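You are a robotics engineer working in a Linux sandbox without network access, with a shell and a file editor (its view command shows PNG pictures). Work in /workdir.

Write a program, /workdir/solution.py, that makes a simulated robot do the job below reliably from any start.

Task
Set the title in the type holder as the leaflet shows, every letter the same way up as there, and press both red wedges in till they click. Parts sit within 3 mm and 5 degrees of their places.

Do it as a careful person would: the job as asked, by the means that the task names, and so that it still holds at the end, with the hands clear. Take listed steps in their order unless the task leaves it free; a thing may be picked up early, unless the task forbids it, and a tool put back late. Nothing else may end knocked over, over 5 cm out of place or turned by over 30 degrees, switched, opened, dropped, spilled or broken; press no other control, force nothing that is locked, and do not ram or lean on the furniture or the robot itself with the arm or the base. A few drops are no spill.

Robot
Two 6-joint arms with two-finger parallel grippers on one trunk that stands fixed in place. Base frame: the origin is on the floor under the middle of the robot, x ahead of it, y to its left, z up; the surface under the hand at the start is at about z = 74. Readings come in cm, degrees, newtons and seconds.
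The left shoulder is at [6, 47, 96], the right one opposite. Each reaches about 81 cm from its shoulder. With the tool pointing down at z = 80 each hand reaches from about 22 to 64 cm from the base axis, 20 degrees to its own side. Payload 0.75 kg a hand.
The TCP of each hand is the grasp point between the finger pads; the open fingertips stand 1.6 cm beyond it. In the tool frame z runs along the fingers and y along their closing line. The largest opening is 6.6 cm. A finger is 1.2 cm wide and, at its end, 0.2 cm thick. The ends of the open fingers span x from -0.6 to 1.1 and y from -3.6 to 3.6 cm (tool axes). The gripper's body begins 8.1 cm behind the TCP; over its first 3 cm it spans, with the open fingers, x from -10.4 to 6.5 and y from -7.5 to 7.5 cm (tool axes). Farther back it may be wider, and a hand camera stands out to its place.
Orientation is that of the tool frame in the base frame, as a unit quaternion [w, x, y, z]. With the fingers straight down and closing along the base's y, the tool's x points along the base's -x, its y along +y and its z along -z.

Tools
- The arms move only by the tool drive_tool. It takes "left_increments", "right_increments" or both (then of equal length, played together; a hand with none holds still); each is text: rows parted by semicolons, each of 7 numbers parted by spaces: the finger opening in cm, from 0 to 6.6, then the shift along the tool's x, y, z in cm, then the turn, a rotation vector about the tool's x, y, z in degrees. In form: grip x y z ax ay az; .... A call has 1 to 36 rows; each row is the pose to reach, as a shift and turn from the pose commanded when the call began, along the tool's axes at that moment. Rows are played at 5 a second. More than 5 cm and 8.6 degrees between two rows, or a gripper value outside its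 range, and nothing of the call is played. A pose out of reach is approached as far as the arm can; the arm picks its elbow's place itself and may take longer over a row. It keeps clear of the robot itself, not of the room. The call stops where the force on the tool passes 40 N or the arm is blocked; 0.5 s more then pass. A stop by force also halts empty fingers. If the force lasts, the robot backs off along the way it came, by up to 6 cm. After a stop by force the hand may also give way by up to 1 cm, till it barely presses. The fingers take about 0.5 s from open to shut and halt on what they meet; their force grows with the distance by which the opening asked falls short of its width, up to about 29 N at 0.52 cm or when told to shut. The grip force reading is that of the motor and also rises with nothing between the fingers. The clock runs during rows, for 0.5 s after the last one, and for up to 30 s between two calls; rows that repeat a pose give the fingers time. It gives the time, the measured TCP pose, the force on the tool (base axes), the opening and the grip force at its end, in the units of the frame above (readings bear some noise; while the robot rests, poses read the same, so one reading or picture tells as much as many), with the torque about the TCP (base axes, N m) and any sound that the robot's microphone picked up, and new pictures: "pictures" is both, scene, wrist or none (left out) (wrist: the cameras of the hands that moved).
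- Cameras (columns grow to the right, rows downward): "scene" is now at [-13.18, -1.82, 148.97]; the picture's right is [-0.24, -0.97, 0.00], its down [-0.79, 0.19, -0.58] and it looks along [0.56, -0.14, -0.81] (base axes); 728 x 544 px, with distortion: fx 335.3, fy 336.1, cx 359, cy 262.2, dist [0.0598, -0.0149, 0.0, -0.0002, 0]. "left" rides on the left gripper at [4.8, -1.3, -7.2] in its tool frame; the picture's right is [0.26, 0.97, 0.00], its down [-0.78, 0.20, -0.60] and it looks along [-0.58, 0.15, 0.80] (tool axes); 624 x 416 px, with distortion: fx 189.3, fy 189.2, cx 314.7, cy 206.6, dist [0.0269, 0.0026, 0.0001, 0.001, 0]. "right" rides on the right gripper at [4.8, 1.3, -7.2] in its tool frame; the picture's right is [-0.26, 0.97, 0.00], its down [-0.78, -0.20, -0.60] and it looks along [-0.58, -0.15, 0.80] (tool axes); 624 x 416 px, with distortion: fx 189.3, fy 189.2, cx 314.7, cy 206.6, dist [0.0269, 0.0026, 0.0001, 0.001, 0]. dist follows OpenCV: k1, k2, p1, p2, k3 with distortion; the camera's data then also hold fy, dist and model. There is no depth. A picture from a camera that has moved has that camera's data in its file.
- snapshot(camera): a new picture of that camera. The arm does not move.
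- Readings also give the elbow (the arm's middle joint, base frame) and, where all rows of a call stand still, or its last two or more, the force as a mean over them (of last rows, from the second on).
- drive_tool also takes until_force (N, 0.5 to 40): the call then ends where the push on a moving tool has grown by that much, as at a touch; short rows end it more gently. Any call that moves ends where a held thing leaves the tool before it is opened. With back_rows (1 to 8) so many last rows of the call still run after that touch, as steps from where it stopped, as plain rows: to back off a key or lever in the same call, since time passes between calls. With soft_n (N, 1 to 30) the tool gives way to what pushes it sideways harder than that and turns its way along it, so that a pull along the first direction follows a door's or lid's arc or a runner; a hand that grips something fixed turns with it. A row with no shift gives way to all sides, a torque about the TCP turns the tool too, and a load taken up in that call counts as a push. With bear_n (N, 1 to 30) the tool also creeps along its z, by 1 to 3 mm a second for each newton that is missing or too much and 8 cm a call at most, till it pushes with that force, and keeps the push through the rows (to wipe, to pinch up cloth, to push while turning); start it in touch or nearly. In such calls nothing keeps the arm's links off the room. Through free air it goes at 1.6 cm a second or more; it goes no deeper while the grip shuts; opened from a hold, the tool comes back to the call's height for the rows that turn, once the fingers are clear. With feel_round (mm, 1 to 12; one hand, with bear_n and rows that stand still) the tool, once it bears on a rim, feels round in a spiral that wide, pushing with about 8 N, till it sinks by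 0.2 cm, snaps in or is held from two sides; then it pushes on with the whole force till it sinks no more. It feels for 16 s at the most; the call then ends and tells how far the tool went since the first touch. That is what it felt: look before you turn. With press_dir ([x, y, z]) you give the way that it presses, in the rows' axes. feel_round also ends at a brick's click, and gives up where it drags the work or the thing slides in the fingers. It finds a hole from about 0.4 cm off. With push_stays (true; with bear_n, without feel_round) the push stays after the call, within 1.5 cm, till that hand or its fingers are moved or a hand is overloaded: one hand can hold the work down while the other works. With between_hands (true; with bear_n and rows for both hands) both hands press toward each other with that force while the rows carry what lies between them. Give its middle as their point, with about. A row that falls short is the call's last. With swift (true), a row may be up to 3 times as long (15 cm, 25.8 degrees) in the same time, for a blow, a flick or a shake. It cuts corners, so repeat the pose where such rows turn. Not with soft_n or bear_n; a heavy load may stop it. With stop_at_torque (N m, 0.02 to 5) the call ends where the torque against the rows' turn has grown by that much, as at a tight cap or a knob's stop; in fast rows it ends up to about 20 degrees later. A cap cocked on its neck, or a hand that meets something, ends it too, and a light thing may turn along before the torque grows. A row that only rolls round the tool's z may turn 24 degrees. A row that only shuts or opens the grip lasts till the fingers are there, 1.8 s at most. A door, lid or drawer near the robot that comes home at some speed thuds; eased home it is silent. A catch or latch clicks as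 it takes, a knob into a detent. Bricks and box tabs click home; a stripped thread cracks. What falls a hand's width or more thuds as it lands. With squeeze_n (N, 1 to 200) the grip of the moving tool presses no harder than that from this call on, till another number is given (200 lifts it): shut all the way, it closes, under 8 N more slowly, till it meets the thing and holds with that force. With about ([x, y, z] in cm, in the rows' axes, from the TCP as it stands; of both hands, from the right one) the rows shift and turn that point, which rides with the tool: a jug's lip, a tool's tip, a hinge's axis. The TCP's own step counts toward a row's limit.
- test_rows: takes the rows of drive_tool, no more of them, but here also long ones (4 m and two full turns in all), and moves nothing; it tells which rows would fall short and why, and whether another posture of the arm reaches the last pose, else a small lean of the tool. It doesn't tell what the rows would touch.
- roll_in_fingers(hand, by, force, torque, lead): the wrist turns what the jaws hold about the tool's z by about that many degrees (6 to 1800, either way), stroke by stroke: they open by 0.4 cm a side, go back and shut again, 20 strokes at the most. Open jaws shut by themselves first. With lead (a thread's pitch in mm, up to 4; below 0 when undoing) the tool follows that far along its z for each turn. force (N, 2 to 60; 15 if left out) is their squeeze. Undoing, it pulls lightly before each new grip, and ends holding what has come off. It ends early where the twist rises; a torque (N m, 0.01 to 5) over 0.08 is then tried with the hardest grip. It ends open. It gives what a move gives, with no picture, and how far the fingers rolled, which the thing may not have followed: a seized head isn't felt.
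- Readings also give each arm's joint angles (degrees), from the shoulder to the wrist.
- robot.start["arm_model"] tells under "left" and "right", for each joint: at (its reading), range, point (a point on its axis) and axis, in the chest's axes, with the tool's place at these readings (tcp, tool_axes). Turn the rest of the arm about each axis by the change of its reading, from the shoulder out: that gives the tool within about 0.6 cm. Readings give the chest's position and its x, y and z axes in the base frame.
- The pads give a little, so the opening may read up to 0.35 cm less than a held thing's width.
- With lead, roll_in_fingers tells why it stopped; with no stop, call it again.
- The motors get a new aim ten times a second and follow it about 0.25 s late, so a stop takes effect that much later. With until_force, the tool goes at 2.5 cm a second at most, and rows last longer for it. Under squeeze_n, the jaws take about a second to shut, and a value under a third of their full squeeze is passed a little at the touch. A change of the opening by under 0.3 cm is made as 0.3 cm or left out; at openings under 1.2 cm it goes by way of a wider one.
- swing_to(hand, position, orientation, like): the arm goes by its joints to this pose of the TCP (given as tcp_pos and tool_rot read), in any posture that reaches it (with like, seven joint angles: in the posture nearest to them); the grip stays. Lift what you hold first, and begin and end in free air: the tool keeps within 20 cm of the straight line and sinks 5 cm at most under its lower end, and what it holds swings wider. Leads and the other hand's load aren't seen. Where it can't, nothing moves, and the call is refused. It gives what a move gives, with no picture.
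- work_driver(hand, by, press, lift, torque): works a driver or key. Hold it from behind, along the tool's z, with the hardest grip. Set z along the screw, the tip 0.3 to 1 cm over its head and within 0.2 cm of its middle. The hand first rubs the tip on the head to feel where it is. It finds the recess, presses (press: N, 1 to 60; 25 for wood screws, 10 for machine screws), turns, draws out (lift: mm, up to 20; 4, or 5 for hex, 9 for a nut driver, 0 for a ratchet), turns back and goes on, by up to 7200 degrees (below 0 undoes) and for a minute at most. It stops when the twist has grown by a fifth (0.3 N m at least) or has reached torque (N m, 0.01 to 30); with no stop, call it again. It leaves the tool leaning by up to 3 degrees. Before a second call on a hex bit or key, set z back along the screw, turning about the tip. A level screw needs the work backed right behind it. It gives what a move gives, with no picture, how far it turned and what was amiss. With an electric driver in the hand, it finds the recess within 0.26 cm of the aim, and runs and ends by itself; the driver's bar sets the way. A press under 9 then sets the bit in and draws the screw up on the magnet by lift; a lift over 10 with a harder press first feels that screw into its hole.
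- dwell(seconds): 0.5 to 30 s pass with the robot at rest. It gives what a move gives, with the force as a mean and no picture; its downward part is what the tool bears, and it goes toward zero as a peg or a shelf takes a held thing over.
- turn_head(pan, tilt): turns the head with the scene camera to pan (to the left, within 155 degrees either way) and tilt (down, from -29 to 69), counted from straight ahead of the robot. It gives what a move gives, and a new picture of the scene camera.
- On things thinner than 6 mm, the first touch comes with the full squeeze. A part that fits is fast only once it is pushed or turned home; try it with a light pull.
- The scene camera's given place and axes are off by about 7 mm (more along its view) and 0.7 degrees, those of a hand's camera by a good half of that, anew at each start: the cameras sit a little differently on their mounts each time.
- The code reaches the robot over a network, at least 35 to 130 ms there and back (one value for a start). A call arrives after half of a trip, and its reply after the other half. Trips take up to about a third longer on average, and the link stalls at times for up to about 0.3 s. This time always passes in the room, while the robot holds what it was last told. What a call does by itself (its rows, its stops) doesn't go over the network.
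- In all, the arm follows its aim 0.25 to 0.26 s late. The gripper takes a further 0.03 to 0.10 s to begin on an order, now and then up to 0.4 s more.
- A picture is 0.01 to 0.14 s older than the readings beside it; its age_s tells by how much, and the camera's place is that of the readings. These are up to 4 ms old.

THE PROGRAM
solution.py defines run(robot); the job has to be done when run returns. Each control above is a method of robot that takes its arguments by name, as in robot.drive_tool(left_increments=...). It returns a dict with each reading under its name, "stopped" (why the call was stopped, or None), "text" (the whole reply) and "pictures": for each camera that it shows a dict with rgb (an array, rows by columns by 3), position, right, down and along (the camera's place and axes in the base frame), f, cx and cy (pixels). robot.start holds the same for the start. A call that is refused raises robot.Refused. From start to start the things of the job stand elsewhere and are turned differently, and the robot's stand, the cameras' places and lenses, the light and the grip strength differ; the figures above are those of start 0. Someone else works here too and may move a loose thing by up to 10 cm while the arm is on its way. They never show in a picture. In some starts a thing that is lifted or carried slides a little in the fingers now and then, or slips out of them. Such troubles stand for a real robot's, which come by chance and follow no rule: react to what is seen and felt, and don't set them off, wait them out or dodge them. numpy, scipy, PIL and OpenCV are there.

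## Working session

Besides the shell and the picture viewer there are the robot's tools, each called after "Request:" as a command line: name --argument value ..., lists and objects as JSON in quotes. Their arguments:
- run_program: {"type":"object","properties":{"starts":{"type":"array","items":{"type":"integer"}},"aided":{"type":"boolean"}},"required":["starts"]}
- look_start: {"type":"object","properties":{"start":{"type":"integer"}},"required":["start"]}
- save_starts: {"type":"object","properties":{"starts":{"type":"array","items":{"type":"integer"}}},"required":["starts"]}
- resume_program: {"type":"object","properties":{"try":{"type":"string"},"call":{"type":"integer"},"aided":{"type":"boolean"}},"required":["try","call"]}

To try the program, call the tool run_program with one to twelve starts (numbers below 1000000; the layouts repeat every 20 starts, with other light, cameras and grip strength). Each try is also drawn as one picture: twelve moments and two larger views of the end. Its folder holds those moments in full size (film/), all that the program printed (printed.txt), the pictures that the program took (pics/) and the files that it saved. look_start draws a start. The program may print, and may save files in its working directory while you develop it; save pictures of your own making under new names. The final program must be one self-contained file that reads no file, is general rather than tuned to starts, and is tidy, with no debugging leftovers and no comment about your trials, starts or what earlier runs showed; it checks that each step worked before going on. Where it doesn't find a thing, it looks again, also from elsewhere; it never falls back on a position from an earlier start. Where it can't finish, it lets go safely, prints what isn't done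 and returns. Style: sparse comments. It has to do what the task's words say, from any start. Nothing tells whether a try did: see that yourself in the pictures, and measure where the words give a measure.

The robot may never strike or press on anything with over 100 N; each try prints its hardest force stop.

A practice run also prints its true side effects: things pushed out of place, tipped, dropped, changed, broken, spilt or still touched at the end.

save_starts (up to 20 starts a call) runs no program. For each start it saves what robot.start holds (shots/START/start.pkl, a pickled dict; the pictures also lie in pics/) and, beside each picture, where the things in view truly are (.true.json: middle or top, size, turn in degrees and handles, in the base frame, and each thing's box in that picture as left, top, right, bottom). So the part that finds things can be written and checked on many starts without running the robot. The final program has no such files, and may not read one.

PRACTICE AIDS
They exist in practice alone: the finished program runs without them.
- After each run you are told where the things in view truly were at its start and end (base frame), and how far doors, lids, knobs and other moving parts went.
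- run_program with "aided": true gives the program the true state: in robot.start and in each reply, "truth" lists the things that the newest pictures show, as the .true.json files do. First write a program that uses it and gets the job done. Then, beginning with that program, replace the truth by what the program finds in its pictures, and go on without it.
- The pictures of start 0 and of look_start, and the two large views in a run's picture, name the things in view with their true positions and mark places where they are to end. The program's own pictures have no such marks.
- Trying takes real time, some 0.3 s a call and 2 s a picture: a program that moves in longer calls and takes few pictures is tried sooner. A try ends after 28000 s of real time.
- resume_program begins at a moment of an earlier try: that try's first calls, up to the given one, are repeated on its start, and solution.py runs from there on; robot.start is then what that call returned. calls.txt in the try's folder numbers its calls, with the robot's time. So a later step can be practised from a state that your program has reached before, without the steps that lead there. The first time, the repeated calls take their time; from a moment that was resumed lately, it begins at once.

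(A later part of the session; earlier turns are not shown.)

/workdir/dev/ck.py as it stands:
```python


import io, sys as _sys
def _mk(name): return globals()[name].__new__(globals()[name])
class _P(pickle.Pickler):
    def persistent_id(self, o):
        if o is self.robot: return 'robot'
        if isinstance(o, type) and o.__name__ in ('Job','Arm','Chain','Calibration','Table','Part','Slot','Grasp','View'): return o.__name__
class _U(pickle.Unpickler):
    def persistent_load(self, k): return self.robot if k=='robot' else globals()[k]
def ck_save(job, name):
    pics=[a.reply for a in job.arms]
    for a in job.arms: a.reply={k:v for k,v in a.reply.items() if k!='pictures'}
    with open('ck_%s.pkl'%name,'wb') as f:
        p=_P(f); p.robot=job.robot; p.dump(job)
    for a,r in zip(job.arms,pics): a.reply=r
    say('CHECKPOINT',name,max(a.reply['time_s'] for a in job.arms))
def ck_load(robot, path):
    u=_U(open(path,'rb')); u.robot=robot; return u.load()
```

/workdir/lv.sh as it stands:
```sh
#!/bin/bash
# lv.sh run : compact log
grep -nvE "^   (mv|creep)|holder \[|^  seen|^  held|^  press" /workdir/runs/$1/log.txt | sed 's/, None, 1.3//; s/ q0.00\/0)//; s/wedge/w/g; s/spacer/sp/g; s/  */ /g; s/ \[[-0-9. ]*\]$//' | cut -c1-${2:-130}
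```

```bash
cd /workdir && sed -n 886,901p runs/028_start231/log.txt | cut -c1-170; grep -A1 "robot's body" runs/028_start231/log.txt runs/02[0-7]*/log.txt -h | grep " mv " | awk -F'[][]' '{print $2}' | awk '{printf "%.0f %.0f %.0f\n",$1,$2,$3}' | sort | uniq -c | sort -k1,1nr | head -24 | tr '\n' ';'; echo; ./lv.sh 028_start222 >/dev/null; awk '/PLAN/{n=NR} {a[NR]=$0} END{for(i=n;i<=NR;i++)print a[i]}' runs/028_start222/log.txt | grep -vE "creep|holder" | cut -c1-110 | sed 's/  */ /g' | awk '/press/{c++; if(c%3)next} {print}'
```

```text
  INSPECT spacer [-2.72  5.69] spacer(-1.9 4.1 0.88 0 up[-1.   -0.03  0.02] q0.42/4694) [0.42 4.69 0.51 4.51]
PLAN 10.7 spacer(-1.9 4.1 0.88 0 up[-1.   -0.03  0.02] q0.42/4694) <spacer ('r', 0, 30, array([-0.47,  0.  ,  0.95]), 1.3)> spacer(-11.0 0.0 0.00 -0 up[-1.   -0.03 -0.  ]
   mv l t1688 [-14.99  30.    17.  ] err [ 0.07 -0.11  0.15] 0.1 F [3.4, -2.2, -1.3] g 6.6
   mv r t1693 [-2.02  3.17  8.87] err [-0.2   0.03  0.32] 0.5 F [-4.9, -4.3, 0.2] g 3.15
   mv r t1695 [-2.02  3.17  6.87] err [-0.01  0.08 -0.14] 0.6 F [-3.3, -2.1, 1.6] g 3.15
  relocated [spacer(-1.9 4.1 0.86 -1 up[-1.   -0.03  0.02] q0.77/792)]
   mv r t1697 [-1.95  3.18  5.35] err [0.11 0.21 0.28] 0.5 F [0.6, 1.0, 0.7] g 3.15
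   creep [-0.09 -0.22 -1.33] err [-0.16 -0.09 -0.3 ] F [-2.9 -1.4  1.5]
   creep [ 0.12  0.06 -0.15] err [-0.05 -0.07 -0.17] F [-3.5 -2.5  2.1]
  gripped 2.46 [-0.24  0.01 -0.18]
   mv r t1703 [-2.15  3.19  8.02] err [ 0.11 -0.03 -0.37] 0.6 F [1.3, 0.7, -3.1] g 2.46
  held [-0.04  0.43  0.    0.04  0.01  0.15] 0.25
FORCED carry 0.83
   mv r t1706 [-10.07  -0.42   7.97] err [ 0.07 -0.03 -0.13] 0.4 F [4.7, 4.0, -2.8] g 2.46
   mv r t1708 [-10.    -0.     8.86] err [ 0.2  -0.22 -0.22] 0.7 F [-3.1, -5.1, -0.5] g 2.46
TROUBLE dropped at [-9.76  0.22  6.84] put spacer
     14 -10 4 11;      7 -10 -4 11;      6 -39 10 12;      4 -38 -11 8;      4 -38 18 7;      4 -39 11 12;      3 -39 8 12;      2 -28 -1 6;      2 -28 7 6;      2 -29 -4 7;      2 -29 8 7;      2 -31 17 11;      2 -31 25 11;      2 -33 27 11;      2 -34 -12 9;      2 -34 12 8;      2 -34 8 8;      2 -35 -0 8;      2 -35 -11 9;      2 -35 -3 9;      2 -35 13 8;      2 -35 17 8;      2 -35 18 8;      2 -36 -12 9;
PLAN 2.2 wedge(-10.9 0.1 0.05 1 q0.38/3492!) <wedge ('r', -90, 30, None, 1.3)> wedge(-2.2 5.7 0.92 0 q0.00/0)
 mv r t1440 [-10.87 -0.84 8.78] err [0.21 0.01 0.29] 0.4 F [-0.4, -2.1, 0.0] g 3.48
 mv r t1441 [-10.87 -0.84 6.78] err [-0.06 -0.15 -0.01] 0.4 F [1.2, 0.5, 1.0] g 3.48
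 seen [wedge(-10.9 -0.2 0.01 0 q0.88/581!)]
 mv r t1443 [-10.94 -1.13 5.23] err [ 0.02 0.11 -0.13] 0.4 F [1.2, 0.8, 2.3] g 3.48
 gripped 2.08 [-0.05 -0.19 -0.19]
 mv r t1450 [-10.99 -1.32 8.34] err [-0.02 0. -0.09] 0.2 F [-0.3, 0.2, -2.2] g 2.08
 held [-0. 0.07 -0.04 1.4 -0. -0.1 ] 0.94
 mv r t1453 [-2.19 4.56 8.38] err [-0. -0.07 0.09] 0.3 F [-5.6, -5.5, 1.0] g 2.08
 mv r t1454 [-2.19 4.55 6.9 ] err [ 0.05 -0.09 -0.26] 0.6 F [-2.8, -2.6, 0.2] g 2.08
 held [-0. -0.09 0.06 -1.12 -0.02 -0.01] 0.88
 mv r t1456 [-2.23 4.55 6.03] err [ 0.02 -0. -0.06] 0.8 F [5.3, 5.9, -1.8] g 2.08
 enter [0.22 0.17 1.95] False [-1.8 -1.7 -0.1]
 enter [0.25 0.14 1.81] False [1.9 1.6 1.7]
 enter [ 0.04 -0.06 1.3 ] False [-1.3 -0.8 1.3]
 enter [-0.03 -0.12 0.45] False [-0.4 -0.2 0.8]
 enter [ 0.05 -0.18 0.15] False [-2.7 -4. 5.1]
 press [-2.18 5.54 1.17] [-0.5 -1.2 14.4]
 press [-2.18 5.54 1.17] [ 1.6 0. 21.4]
 press [-2.18 5.53 1.16] [ 2.4 2.1 29.8]
 press [-2.21 5.52 1.16] [ 0.2 1.3 33.7]
 !! 1480.1 [] stopped in row 3 (right hand): the force on the tool passed its limit at 41 N (the readings ar
 mv r t1483 [-2.16 4.53 8.36] err [0.24 0.28 1.57] 1.6 F [0.3, -0.4, -2.1] g 2.08
 mv r t1485 [-2.19 4.57 6.74] err [0.48 0.33 2.04] 2.1 F [-4.6, -4.0, 0.8] g 2.08
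 held [-0.01 0.02 0.02 0.76 -0.02 0.09] 0.85
 mv r t1488 [-2.23 4.58 6.08] err [0.42 0.37 1.67] 1.6 F [-4.7, -4.7, 1.6] g 2.08
 enter [-0.07 -0.08 0.98] False [-2.3 -2.4 3.1]
 enter [ 0.02 -0.15 0.11] False [-2.3 -1.9 1.5]
 press [-2.17 5.61 1.07] [-0.5 -2.9 8.6]
 press [-2.16 5.61 1.06] [ 0.2 -0.4 16.4]
 press [-2.21 5.57 1.06] [ 4.1 3.2 21.8]
 press [-2.21 5.57 1.02] [ 4.1 3.6 25.5]
 press [-2.23 5.55 1.01] [ 6.9 7.8 35. ]
 !! 1510.1 [] stopped in row 3 (right hand): the force on the tool passed its limit at 44 N (the readings ar
 mv r t1513 [-2.16 4.5 7.96] err [0.09 0.26 1.19] 1.2 F [-0.6, -0.2, -2.5] g 2.08
 mv r t1515 [-1.99 4.56 6.82] err [0.2 0.21 1.13] 1.0 F [-5.6, -4.3, 0.7] g 2.08
 held [-0. 0.03 0.02 1.06 -0.02 0.08] 0.78
 mv r t1517 [-2.02 4.59 6.08] err [0.28 0.12 0.84] 1.2 F [1.8, 0.6, 0.7] g 2.08
 enter [-0.11 -0.07 0.35] False [-1.3 -3.2 5.7]
 enter [-0.08 -0.04 0.34] True [-9.5 -9.5 7.7]
 enter [-0.04 0. 0.35] True [-10.8 -13.3 14.2]
 !! 1531.2 ['heard: snap'] None []
 press [-2.12 5.67 0.95] [-7.5 -8.8 17.8]
 mv r t1535 [-2.15 4.5 7.63] err [0.18 0.11 0.78] 1.1 F [1.4, 0.5, -1.4] g 2.89
 mv r t1540 [-15. -30. 17.] err [0.05 0.08 0.36] 0.8 F [3.9, 1.3, 0.3] g 2.89
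```

```bash
cd /workdir; ls; wc -l src/*.py; cat build.sh
```

```text
__pycache__
build.sh
cases
dev
drops.sh
fc.sh
lg.sh
lv.sh
pics
runs
shots
sol_019.py
sol_025.py
solution.py
src
src_v1
src_v2
src_v3
src_v4
src_v5
src_v6
st.sh
start0
v
  160 src/a_base.py
  242 src/b_vision.py
  171 src/c_shapes.py
  311 src/d_arm.py
  227 src/e_find.py
   74 src/f_table.py
  736 src/g_job.py
   14 src/z_run.py
 1935 total
#!/bin/bash
# build.sh [dev-run-file]: concatenates src into solution.py ; FINAL=1 strips debug lines
cd /workdir
if [ -n "$1" ]; then cat src/[a-y]_*.py dev/ck.py "$1" > solution.py; else cat src/[a-z]_*.py > solution.py; fi
if [ -n "$FINAL" ]; then sed -i '/# DBG$/d' solution.py; fi
python3 -m py_compile solution.py
```

```bash
cd /workdir; cat src/g_job.py | head -380
```

```text
# ---------------------------------------------------------------- planning

# As on the leaflet: each row from right to left, the row by the handle first.
ROWS = ((ROW_X, ('P', 'O', 'C', 'K', 'E', 'T', 'wedge')),
        (-ROW_X, ('spacer', 'M', 'E', 'M', 'O', 'spacer', 'wedge')))


class Slot:
    def __init__(self, kind, x, y, before):
        self.kind, self.before, self.part, self.lookout = kind, before, None, None
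        self.pose = pose((x, y, FLOOR))

    def entry(self):
        """Where the part goes down into the row: a little clear of its neighbour."""
        x, y, z = self.pose[:3, 3]
        if self.before and self.before.part:
            y += self.before.part.middle[1] - self.before.pose[1, 3]
        return pose((x, min(y + 0.45, END - WIDTH[self.kind] / 2 + 0.05), z))

    def holds(self, part):
        x, y, z = np.abs(part.pose - self.pose)[:3, 3]
        heading = abs(part.pose[0, 0]) if self.kind in SYMMETRIC else part.pose[0, 0]
        return part.upright and heading > 0.99 and x < 0.3 and z < 0.4 and y < (0.5 if self.pose[1, 3] > 3 else 0.9)


class Grasp:
    """The tool's pose in the frame of a part that rests in a stance. At yaw 90 or -90 it closes across the row.

    The fingertips go to a spot of the part, open by play more than it is wide; with no play they are shut.
    """
    BLADE = np.vstack([FINGER[0][:4] * (1 - s) + FINGER[0][[4, 8, 7, 9]] * s for s in (0, 0.15, 0.3)])

    def __init__(self, arm, kind, stance, yaw, lean, spot=None, play=1.3):
        self.arm, self.kind, self.lean, self.rough = arm, kind, lean, spot is not None
        self.name = arm.side[0], yaw, lean, spot, play  # DBG
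        corners, closing = apply(stance, BOX[kind]), flat(0, 0, 0, yaw)[:3, 1]
        usual = apply(stance, {'wedge': 2.1, 'spacer': 1.35}.get(kind, 1.5) * UP)
        usual[2] = max(usual[2], corners[:, 2].min() + 0.75)
        spot = usual if spot is None else apply(stance, spot)
        usual, spot = (p + closing * (closing @ (corners.mean(0) - p)) for p in (usual, spot))
        self.axis = np.abs(closing @ stance[:3, :3]).argmax()
        self.span = (*(HEAD if kind == 'wedge' else (DEPTH, WIDTH[kind])), HEIGHT[kind])[self.axis]
        self.opening = self.span + play if play else 0
        self.pivot = inv(stance) @ flat(*spot, yaw)
        self.tool = self.pivot @ hand_pose((-0.004 * lean, 0, 0), 0, lean) @ pose(-TIP)
        self.blades = apply(self.tool, np.vstack(both_fingers([self.BLADE], self.opening)))
        self.penalty = abs(lean - 28) / 25 + (self.axis > 0) + 2.5 * norm(spot - usual) + 2 * (1.3 - play)

    def __repr__(self): return '<%s %s>' % (self.kind, self.name)  # DBG

    def hover(self, T):
        """The shift that takes the fingertips clear of a part at pose T."""
        top = apply(inv(self.pivot), BOX[self.kind])[:, 2].max()
        return (T @ self.pivot)[:3, 2] * (top + 2.2)


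def effort(A, B):
    step = untwist(inv(A) @ B)
    return norm(step[:3]) / 50 + norm(step[3:]) / 200


def nearness(T, poses):
    """The penalty for coming back to poses that have led nowhere."""
    return sum(max(0, 3 - 20 * effort(T, other)) for other in poses)


class Planner:
    """Chooses the next leg for a part: into its slot, or to a stop on the table where it is turned or handed over."""

    def __init__(self, job, slot, part):
        self.table, self.arms, self.slot, self.part = job.table, job.arms, slot, part
        self.failed, self.visited = job.failed, job.visited + [part.pose]
        self.others, self.ideal = [p for p in job.parts() if p is not part], 0
        room = np.min([self.table.off_holder, self.table.off_galleys, self.table.off_foreign]
                      + [np.hypot(self.table.x - p.middle[0], self.table.y - p.middle[1]) - 2 for p in self.others], 0)
        self.spots = []
        for x, y in ((-11, 0), (-12, 5), (-12, -5), (-16, 0)):
            merit = np.minimum(room, 5) - 0.3 * np.hypot(self.table.x - x, self.table.y - y)
            self.spots.append([layer.flat[merit.argmax()] for layer in (self.table.x, self.table.y)])

    def grasps(self, stance, yaws=(-90, 90, 0, 180), **how):
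        return [Grasp(arm, self.part.kind, stance, yaw, lean, **how) for arm in self.arms for yaw in yaws
                for lean in (50, 42, 35, 30, 24, 15, 3, -10, -20, -30, -48)]

    def stops(self, stance):
        return [resting(self.part.kind, stance, x, y, 0, yaw) for x, y in self.spots for yaw in range(-180, 180, 30)]

    def cost(self, grasp, T):
        """How hard it is to hold the part at pose T with this grasp; infinite if it cannot be done."""
        tool = T @ grasp.tool
        if tool[2, 2] > -0.55 or abs(tool[2, 1]) > 0.7:
            return np.inf
        strain = grasp.arm.strain(tool)
        if np.isinf(strain) or self.table.headroom(tool, self.others) < 0:
            return np.inf
        points = apply(T, grasp.blades)
        near = [part for part in self.others if part.apart(T[:3, 3]) < 8]
        sunk = max(0, 0.05 + depth_in(points, near, 0.15).max())
        if sunk > 0.4 * grasp.rough:
            return np.inf
        low = max(0, 4.9 - apply(tool, HAND)[:, 2].min())
        risk = 0.7 * low + 12 * sunk + 3 * abs(tool[2, 1]) + 8 * self.table.intrusion(tool, grasp.opening)
        return max(strain, grasp.arm.strain(lifted(tool, 4))) + risk + nearness(tool, self.failed)

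    def settings(self):
        """The ways to hold an upright part in its slot: (cost, grasp, pose)."""
        slot, ways = self.slot, []
        for grasp in self.grasps(STANCES[0]):
            for turn in (0,) if slot.kind in LETTERS else (0, 180):
                if grasp.axis == 0 and 10 < grasp.lean < 40:
                    entry, home = (T @ flat(0, 0, 0, turn) for T in (slot.entry(), slot.pose))
                    cost = max(self.cost(grasp, entry), self.cost(grasp, home))
                    if slot.kind == 'wedge':
                        cost += grasp.arm.strain(lifted(home @ grasp.tool, -3))
                    ways.append((cost + 2 * grasp.penalty, grasp, entry))
        return [way for way in ways if way[0] < np.inf]

    def turnings(self):
        """The ways to put a toppled part down a quarter turn nearer to upright."""
        stance, settings, ways = self.part.stance, self.settings(), []
        stops = [T for better in STANCES if round(better[2, 2] - stance[2, 2]) == 1 for T in self.stops(better)]
        onward = [min(self.least(settings, T), 8) if T[2, 2] > 0.5 else 0 for T in stops]
        for grasp in self.grasps(stance):
            costs = [self.cost(grasp, T) + rest for T, rest in zip(stops, onward)]
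            ways.append((min(costs), grasp, stops[np.argmin(costs)]))
        return [way for way in ways if way[0] < np.inf]

    def least(self, ways, T):
        return min([cost + self.cost(grasp, T) for cost, grasp, _ in ways] + [np.inf])

    def takings(self, grasps):
        """The best of some grasps for the part where it is: (cost, grasp)."""
        costs = [(self.cost(grasp, self.part.pose) + grasp.penalty, grasp) for grasp in grasps]
        return sorted((pair for pair in costs if pair[0] < np.inf), key=lambda pair: pair[0])[:40]

    def to_stops(self, grasps, stance, ways=()):
        stops = self.stops(stance)
        onward = [min(self.least(ways, T), self.ideal + 10) if ways else self.ideal + 3 for T in stops]
        onward = [rest + effort(self.part.pose, T) + nearness(T, self.visited) for T, rest in zip(stops, onward)]
        return [(cost + 3 + rest + self.cost(grasp, T), grasp, T)
                for cost, grasp in self.takings(grasps) for T, rest in zip(stops, onward)]

    def rescues(self):
        """Legs that take an awkward part by any spot the fingers can get at, and put it down as it hangs."""
        kind, turned, legs = self.part.kind, frame((0, 0, 0), self.part.pose[:3, :3].T), []
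        body = np.array([DEPTH, WIDTH[kind], SHOULDER if kind in LETTERS else HEIGHT[kind]]) / 2
        for axis, closing in enumerate(turned[:3, :3].T):
            if abs(closing[2]) < 0.7:
                across = np.cross(closing, UP) / np.hypot(*closing[:2])
                stance = inv(frame((0, 0, 0), [across, closing, np.cross(across, closing)])) @ turned
                offsets = [np.insert(uv, axis, 0) * (body - 0.3)
                           for uv in itertools.product((-1, -0.5, 0, 0.5, 1), repeat=2)]
                grasps = [grasp for offset in offsets if turned[2, :3] @ offset > -0.2 for play in (1.3, 0.6)
                          for grasp in self.grasps(stance, (0, 180), spot=body[2] * UP + offset, play=play)]
                legs += self.to_stops(grasps, stance)
        return legs

    def drags(self):
        """Legs that draw the part, under the shut fingertips, to where it may be gripped."""
        part, legs = self.part, []
        stance = frame((0, 0, 0), part.pose[:3, :3].T)
        top = apply(inv(part.pose), np.r_[part.middle[:2], part.corners[:, 2].max() + 0.2])
        touches = self.takings(self.grasps(stance, range(-180, 180, 30), spot=top, play=0))
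        grips = self.grasps(part.stance)
        for yaw, length in itertools.product(range(0, 360, 45), (1.5, 3)):
            shift = flat(0, 0, 0, yaw)[:3, 0] * length
            T = pose(shift) @ part.pose
            jam = np.mean([depth_in(apply(part.pose, CORE[part.kind]) + s * shift, self.others) > 0 for s in (0.5, 1)])
            onward = min(6, *(self.cost(grasp, T) for grasp in grips)) + 0.2 * norm(T[:2, 3] - self.spots[0])
            rest = self.ideal + 6 + 40 * jam + onward
            legs += [(cost + self.cost(grasp, T) + rest, grasp, T) for cost, grasp in touches]
        return legs

    def leg(self):
        """(cost, part, grasp, pose to bring it to). Only a part that is sure goes straight into its slot."""
        part, standing = self.part, self.part.stance[2, 2] > 0.5
        ways = self.settings() if standing else self.turnings()
        self.ideal = min([12] + [way[0] for way in ways])
        legs = [(np.inf, None, None)] + [(cost + self.cost(grasp, part.pose) + effort(part.pose, T), grasp, T)
                                         for cost, grasp, T in ways if part.sure or not standing]
        for extra, more in ((4, lambda: self.to_stops(self.grasps(part.stance), part.stance, ways)),
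                            (9, self.rescues), (10, self.drags)):
            if min(leg[0] for leg in legs) > self.ideal + extra:
                legs += more()
        cost, grasp, T = min(legs, key=lambda leg: leg[0])
        return cost + 5 * max(0, 0.75 - part.score), part, grasp, T


# ---------------------------------------------------------------- the job

TABLE_Z, CARRY = 74.0, 5.2


class Job:
    def __init__(self, robot):
        self.robot, self.calibration = robot, Calibration()
        self.arms = [Arm(robot, side, self.calibration) for side in ('right', 'left')]
        self.slots, self.loose, self.failed, self.visited = [], [], [], []
        self.table = self.active = self.grasp = self.in_hand = self.as_taken = None
        self.last_at, self.disturbed = np.zeros(3), False
        for x, kinds in ROWS:
            for i, kind in enumerate(kinds):
                y = -END + sum(WIDTH[k] for k in kinds[:i]) + WIDTH[kind] / 2
                self.slots.append(Slot(kind, x, y, self.slots[-1] if i else None))

    def placed(self):
        return [slot.part for slot in self.slots if slot.part]

    def parts(self):
        return self.loose + self.placed()

    def missing(self, kind):
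        return sum(slot.kind == kind for slot in self.slots) - sum(part.kind == kind for part in self.parts())

    # ------------------------------------------------------------ getting ready

    def prepare(self):
        for arm in self.arms:
            arm.move(hand_pose((32, 24 * arm.sign, 99), 0, 0), touching=True)
            arm.swing(hand_pose((32, 24 * arm.sign, 99), 0, 0))
            for where, yaw, lean in (((44, 22, 100), 0, -75), ((44, 28, 102), 15, -85), ((38, 10, 92), 0, 10)):
                arm.move(hand_pose(np.multiply(where, (1, arm.sign, 1)), yaw * arm.sign, lean))
                if calibrate_mount(arm):
                    break
            arm.move(hand_pose((31, 45 * arm.sign, 99), 20 * arm.sign, 0), grip=6.6)
        self.find_holder()
        for arm in self.arms:
            self.calibrate(arm)
            for galley in self.table.galleys:
                if galley[1, 3] * arm.sign > 0:
                    for along in (-6, 0, 7):
                        self.survey(apply(galley, (along, 0, 0)), arm)

    def find_holder(self):
        for pan, tilt in ((0, 50), (20, 55), (-20, 55), (0, 40)):
            view = View(self.robot.turn_head(pan=pan, tilt=tilt)['pictures']['scene'])
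            guess = seek_holder(view, flat(45, 0, TABLE_Z, 0), 28, range(-180, 180, 10))[1]
            score, guess = seek_holder(view, guess, 2, range(-6, 7, 2))
            T, _, match, _ = fit([view], HOLDER, guess, spread(2, 2, 0.3, 1, 1, 8), levels=(1,))
            say('holder', '%.2f %.2f' % (score, match), T[:3, 3], '%.1f' % yaw_of(T))  # DBG
            if score > 0.6 and match > 0.5:
                self.calibration.origin = flat(*T[:2, 3], TABLE_Z, yaw_of(T))
                view.camera = inv(self.calibration.origin) @ view.camera
                self.table = Table(view)
                SHOTS.append(dict(side='scene', reply={'pictures': {'scene': self.robot.snapshot(camera='scene')['pictures']['scene']}}, camera=view.camera, tag='scene'))  # DBG
                return
        raise Trouble('the type holder is not in sight')

    def calibrate(self, arm):
        """Learns the arm's errors from four looks at the holder that agree."""
        good, before = 0, copy.deepcopy(vars(self.calibration))
        arm.tag = 'calibrate'  # DBG
        stations = ((-3, 9, 13, 90, 30), (-4, 5, 10, 60, 30), (-3, 6, 9, 115, 30), (-7, 7, 9, 90, 10),
                    (-5, 7, 12, 75, 25), (-2, 6, 11, 90, 33), (-6, 4, 12, 100, 20))
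        for least, (x, y, z, yaw, lean) in itertools.product((0.5, 0.42, 0.33), stations):
            view = self.look_from(arm, hand_pose((x, arm.sign * y, z), arm.sign * yaw, lean))
            if good and self.locate_holder(view, least) is not None:
                good += 1
            else:
                vars(self.calibration).update(copy.deepcopy(before))
                view.camera = arm.camera_at(view.q)
                T, info, match, _ = first_sight(view)
                say('first look', '%.2f' % match, untwist(T))  # DBG
                good = int(match > least)
                if good:
                    self.calibration.learn(view, T, info)
            if good == 4:
                img, seen = view.rectify(pose(RIM * UP), (0.5, 6), 0.25)
                grey = np.median(img[seen > 0], 0)
                arm.gains = grey.mean() / grey
                return
        raise Trouble('the %s hand cannot make out the holder' % arm.side)

    # ------------------------------------------------------------ looking

    def locate_holder(self, view, least=0.3, held=()):
        """Updates the calibration; returns where this view shows the holder, or None."""
        doubt = self.calibration.doubt(view)
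        clear = view.without([part.corners for part in (*self.parts(), *held)], 3)
        T, info, match, _ = fit([clear], HOLDER, np.eye(4), 2 * doubt)
        jump = untwist(T)
        say('  holder', jump, '%.2f' % match, '%.1f' % (jump @ inv(doubt) @ jump))  # DBG
        if match < least or jump @ inv(doubt) @ jump > 30:
            return None
        return self.calibration.learn(view, T, info)

    def align(self, view, held=()):
        """Shifts the view so that it shows the holder exactly in its place."""
        holder = self.locate_holder(view, held=held)
        if holder is not None:
            view.camera, view.slack = inv(holder) @ view.camera, min(view.slack, 0.07)
        return view

    def note_parts(self, view, centre, reach):
        """Brings the list of loose parts up to date with those that the view shows upright."""
        found = find_parts(view, centre, reach, lambda x, y: (abs(x) > 5.2 or abs(y) > 9.5) and self.table.within(x, y))
        for part in found:
            part.score -= 0.3 * part.apart(view.camera[:3, 3]) / view.camera[2, 3]
            old = [p for p in self.loose if p.apart(part.middle) < 1.5]
            if not old or part.score > old[0].score - 0.05:
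                self.loose = [p for p in self.loose if p not in old] + [part]
            twins = [p for p in self.loose if p.kind == part.kind and p not in found]
            if twins and self.missing(part.kind) < 0:
                self.loose.remove(min(twins, key=lambda p: p.apart(part.middle)))
        say('  seen', found)  # DBG
        return found

    def arms_for(self, spot):
        first = self.active if self.active and abs(spot[1]) < 6 else self.arms[int(spot[1] > 0)]
        return sorted(self.arms, key=lambda arm: arm is not first)

    def can_look(self, arm, T):
        return (arm.strain(T) + nearness(T, self.failed) < 2 and self.table.headroom(T, self.parts()) > 1
                and not self.table.intrusion(T, 6.6))

    def survey(self, spot, arm):
        """Looks down on a spot and notes the parts round it."""
        arm.tag = 'survey'  # DBG
        for back in (0, 3, 6, 10):
            for yaw, lean in ((90, 25), (120, 25), (60, 10)):
                T = hand_pose((spot[0] - back, spot[1] + 4 * arm.sign, 11), yaw * arm.sign, lean)
                if self.can_look(arm, T):
                    view = self.look_from(arm, T)
                    self.note_parts(view, view.camera[:3, 3], 13)
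                    return view

    def circle(self, spot):
        """Slanting views of a spot from several sides."""
        def stations(arm):
            found = {}
            for yaw in range(-180, 180, 15):
                for distance, lean in itertools.product((16, 21, 27), (0, 12, -10, 24)):
                    T = hand_pose((0, 0, 0), yaw, lean)
                    camera = T @ arm.mount()
                    T[:3, 3] = np.r_[spot[:2], 1.5] - camera[:3, 3] - distance * camera[:3, 2]
                    if yaw not in found and self.can_look(arm, T):
                        found[yaw] = T
            return list(found.values())

        arm, poses = max(((arm, stations(arm)) for arm in self.arms_for(spot)), key=lambda a: min(len(a[1]), 14))
        poses.sort(key=lambda T: arm.joints_for(T)[5])
        arm.tag = 'circle'  # DBG
        chosen = sorted({round(s * (len(poses) - 1)) for s in (0.05, 0.35, 0.65, 0.95)}) if poses else []
        views = [self.look_from(arm, poses[i]) for i in chosen]
        for view in views:
            view.slack = 0.35
            if norm(spot[:2]) < 10:
                self.align(view)
        return views

    def inspect(self, kind, spot, hints=()):
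        """Looks a spot over for a part in any position."""
        views = self.circle(spot)
        part = find_fallen(views, kind, spot, self.parts(), hints) if views else None
        say('  INSPECT', kind, spot[:2], part, find_fallen.dbg[-1])  # DBG
        for s, v in zip(SHOTS[-len(views):], views): s.update(camera=v.camera, slack=v.slack, tag='circle ' + kind, spot=spot, known=[(p.kind, p.pose) for p in self.parts()])  # DBG
        return part and self.table.settle(part)

    def search(self, kind, near):
        """Looks for a part that is not on the list, first round where it was last."""
        spots = sorted(itertools.product((-16, -6, 4, 12), range(-30, 31, 10)), key=lambda spot: norm(spot - near[:2]))
        missing, tried, unlikely = self.missing(kind), [], []

        def follow(leads):
            for lead in leads:
                if self.missing(kind) >= missing and all(norm((lead - other)[:2]) > 3 for other in tried):
                    tried.append(lead)
                    self.loose += filter(None, [self.inspect(kind, lead)])
            return self.missing(kind) < missing

        for spot in [near] + spots:
            view = self.survey(spot, self.arms_for(spot)[0])
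            leads = [] if view is None else stray_patches(view, kind, self.parts())
            unlikely += [lead for lead in leads if norm(lead - near) < 20]
            leads = [lead for lead in leads if self.table.within(*lead[:2])][:2]
            if follow(sorted(leads, key=lambda lead: norm(lead - near)) + [near]):
                return
        tried.clear()
        if not follow(sorted(unlikely, key=lambda lead: norm(lead - near))):
            raise Trouble('no %s is left to be found' % kind)
```

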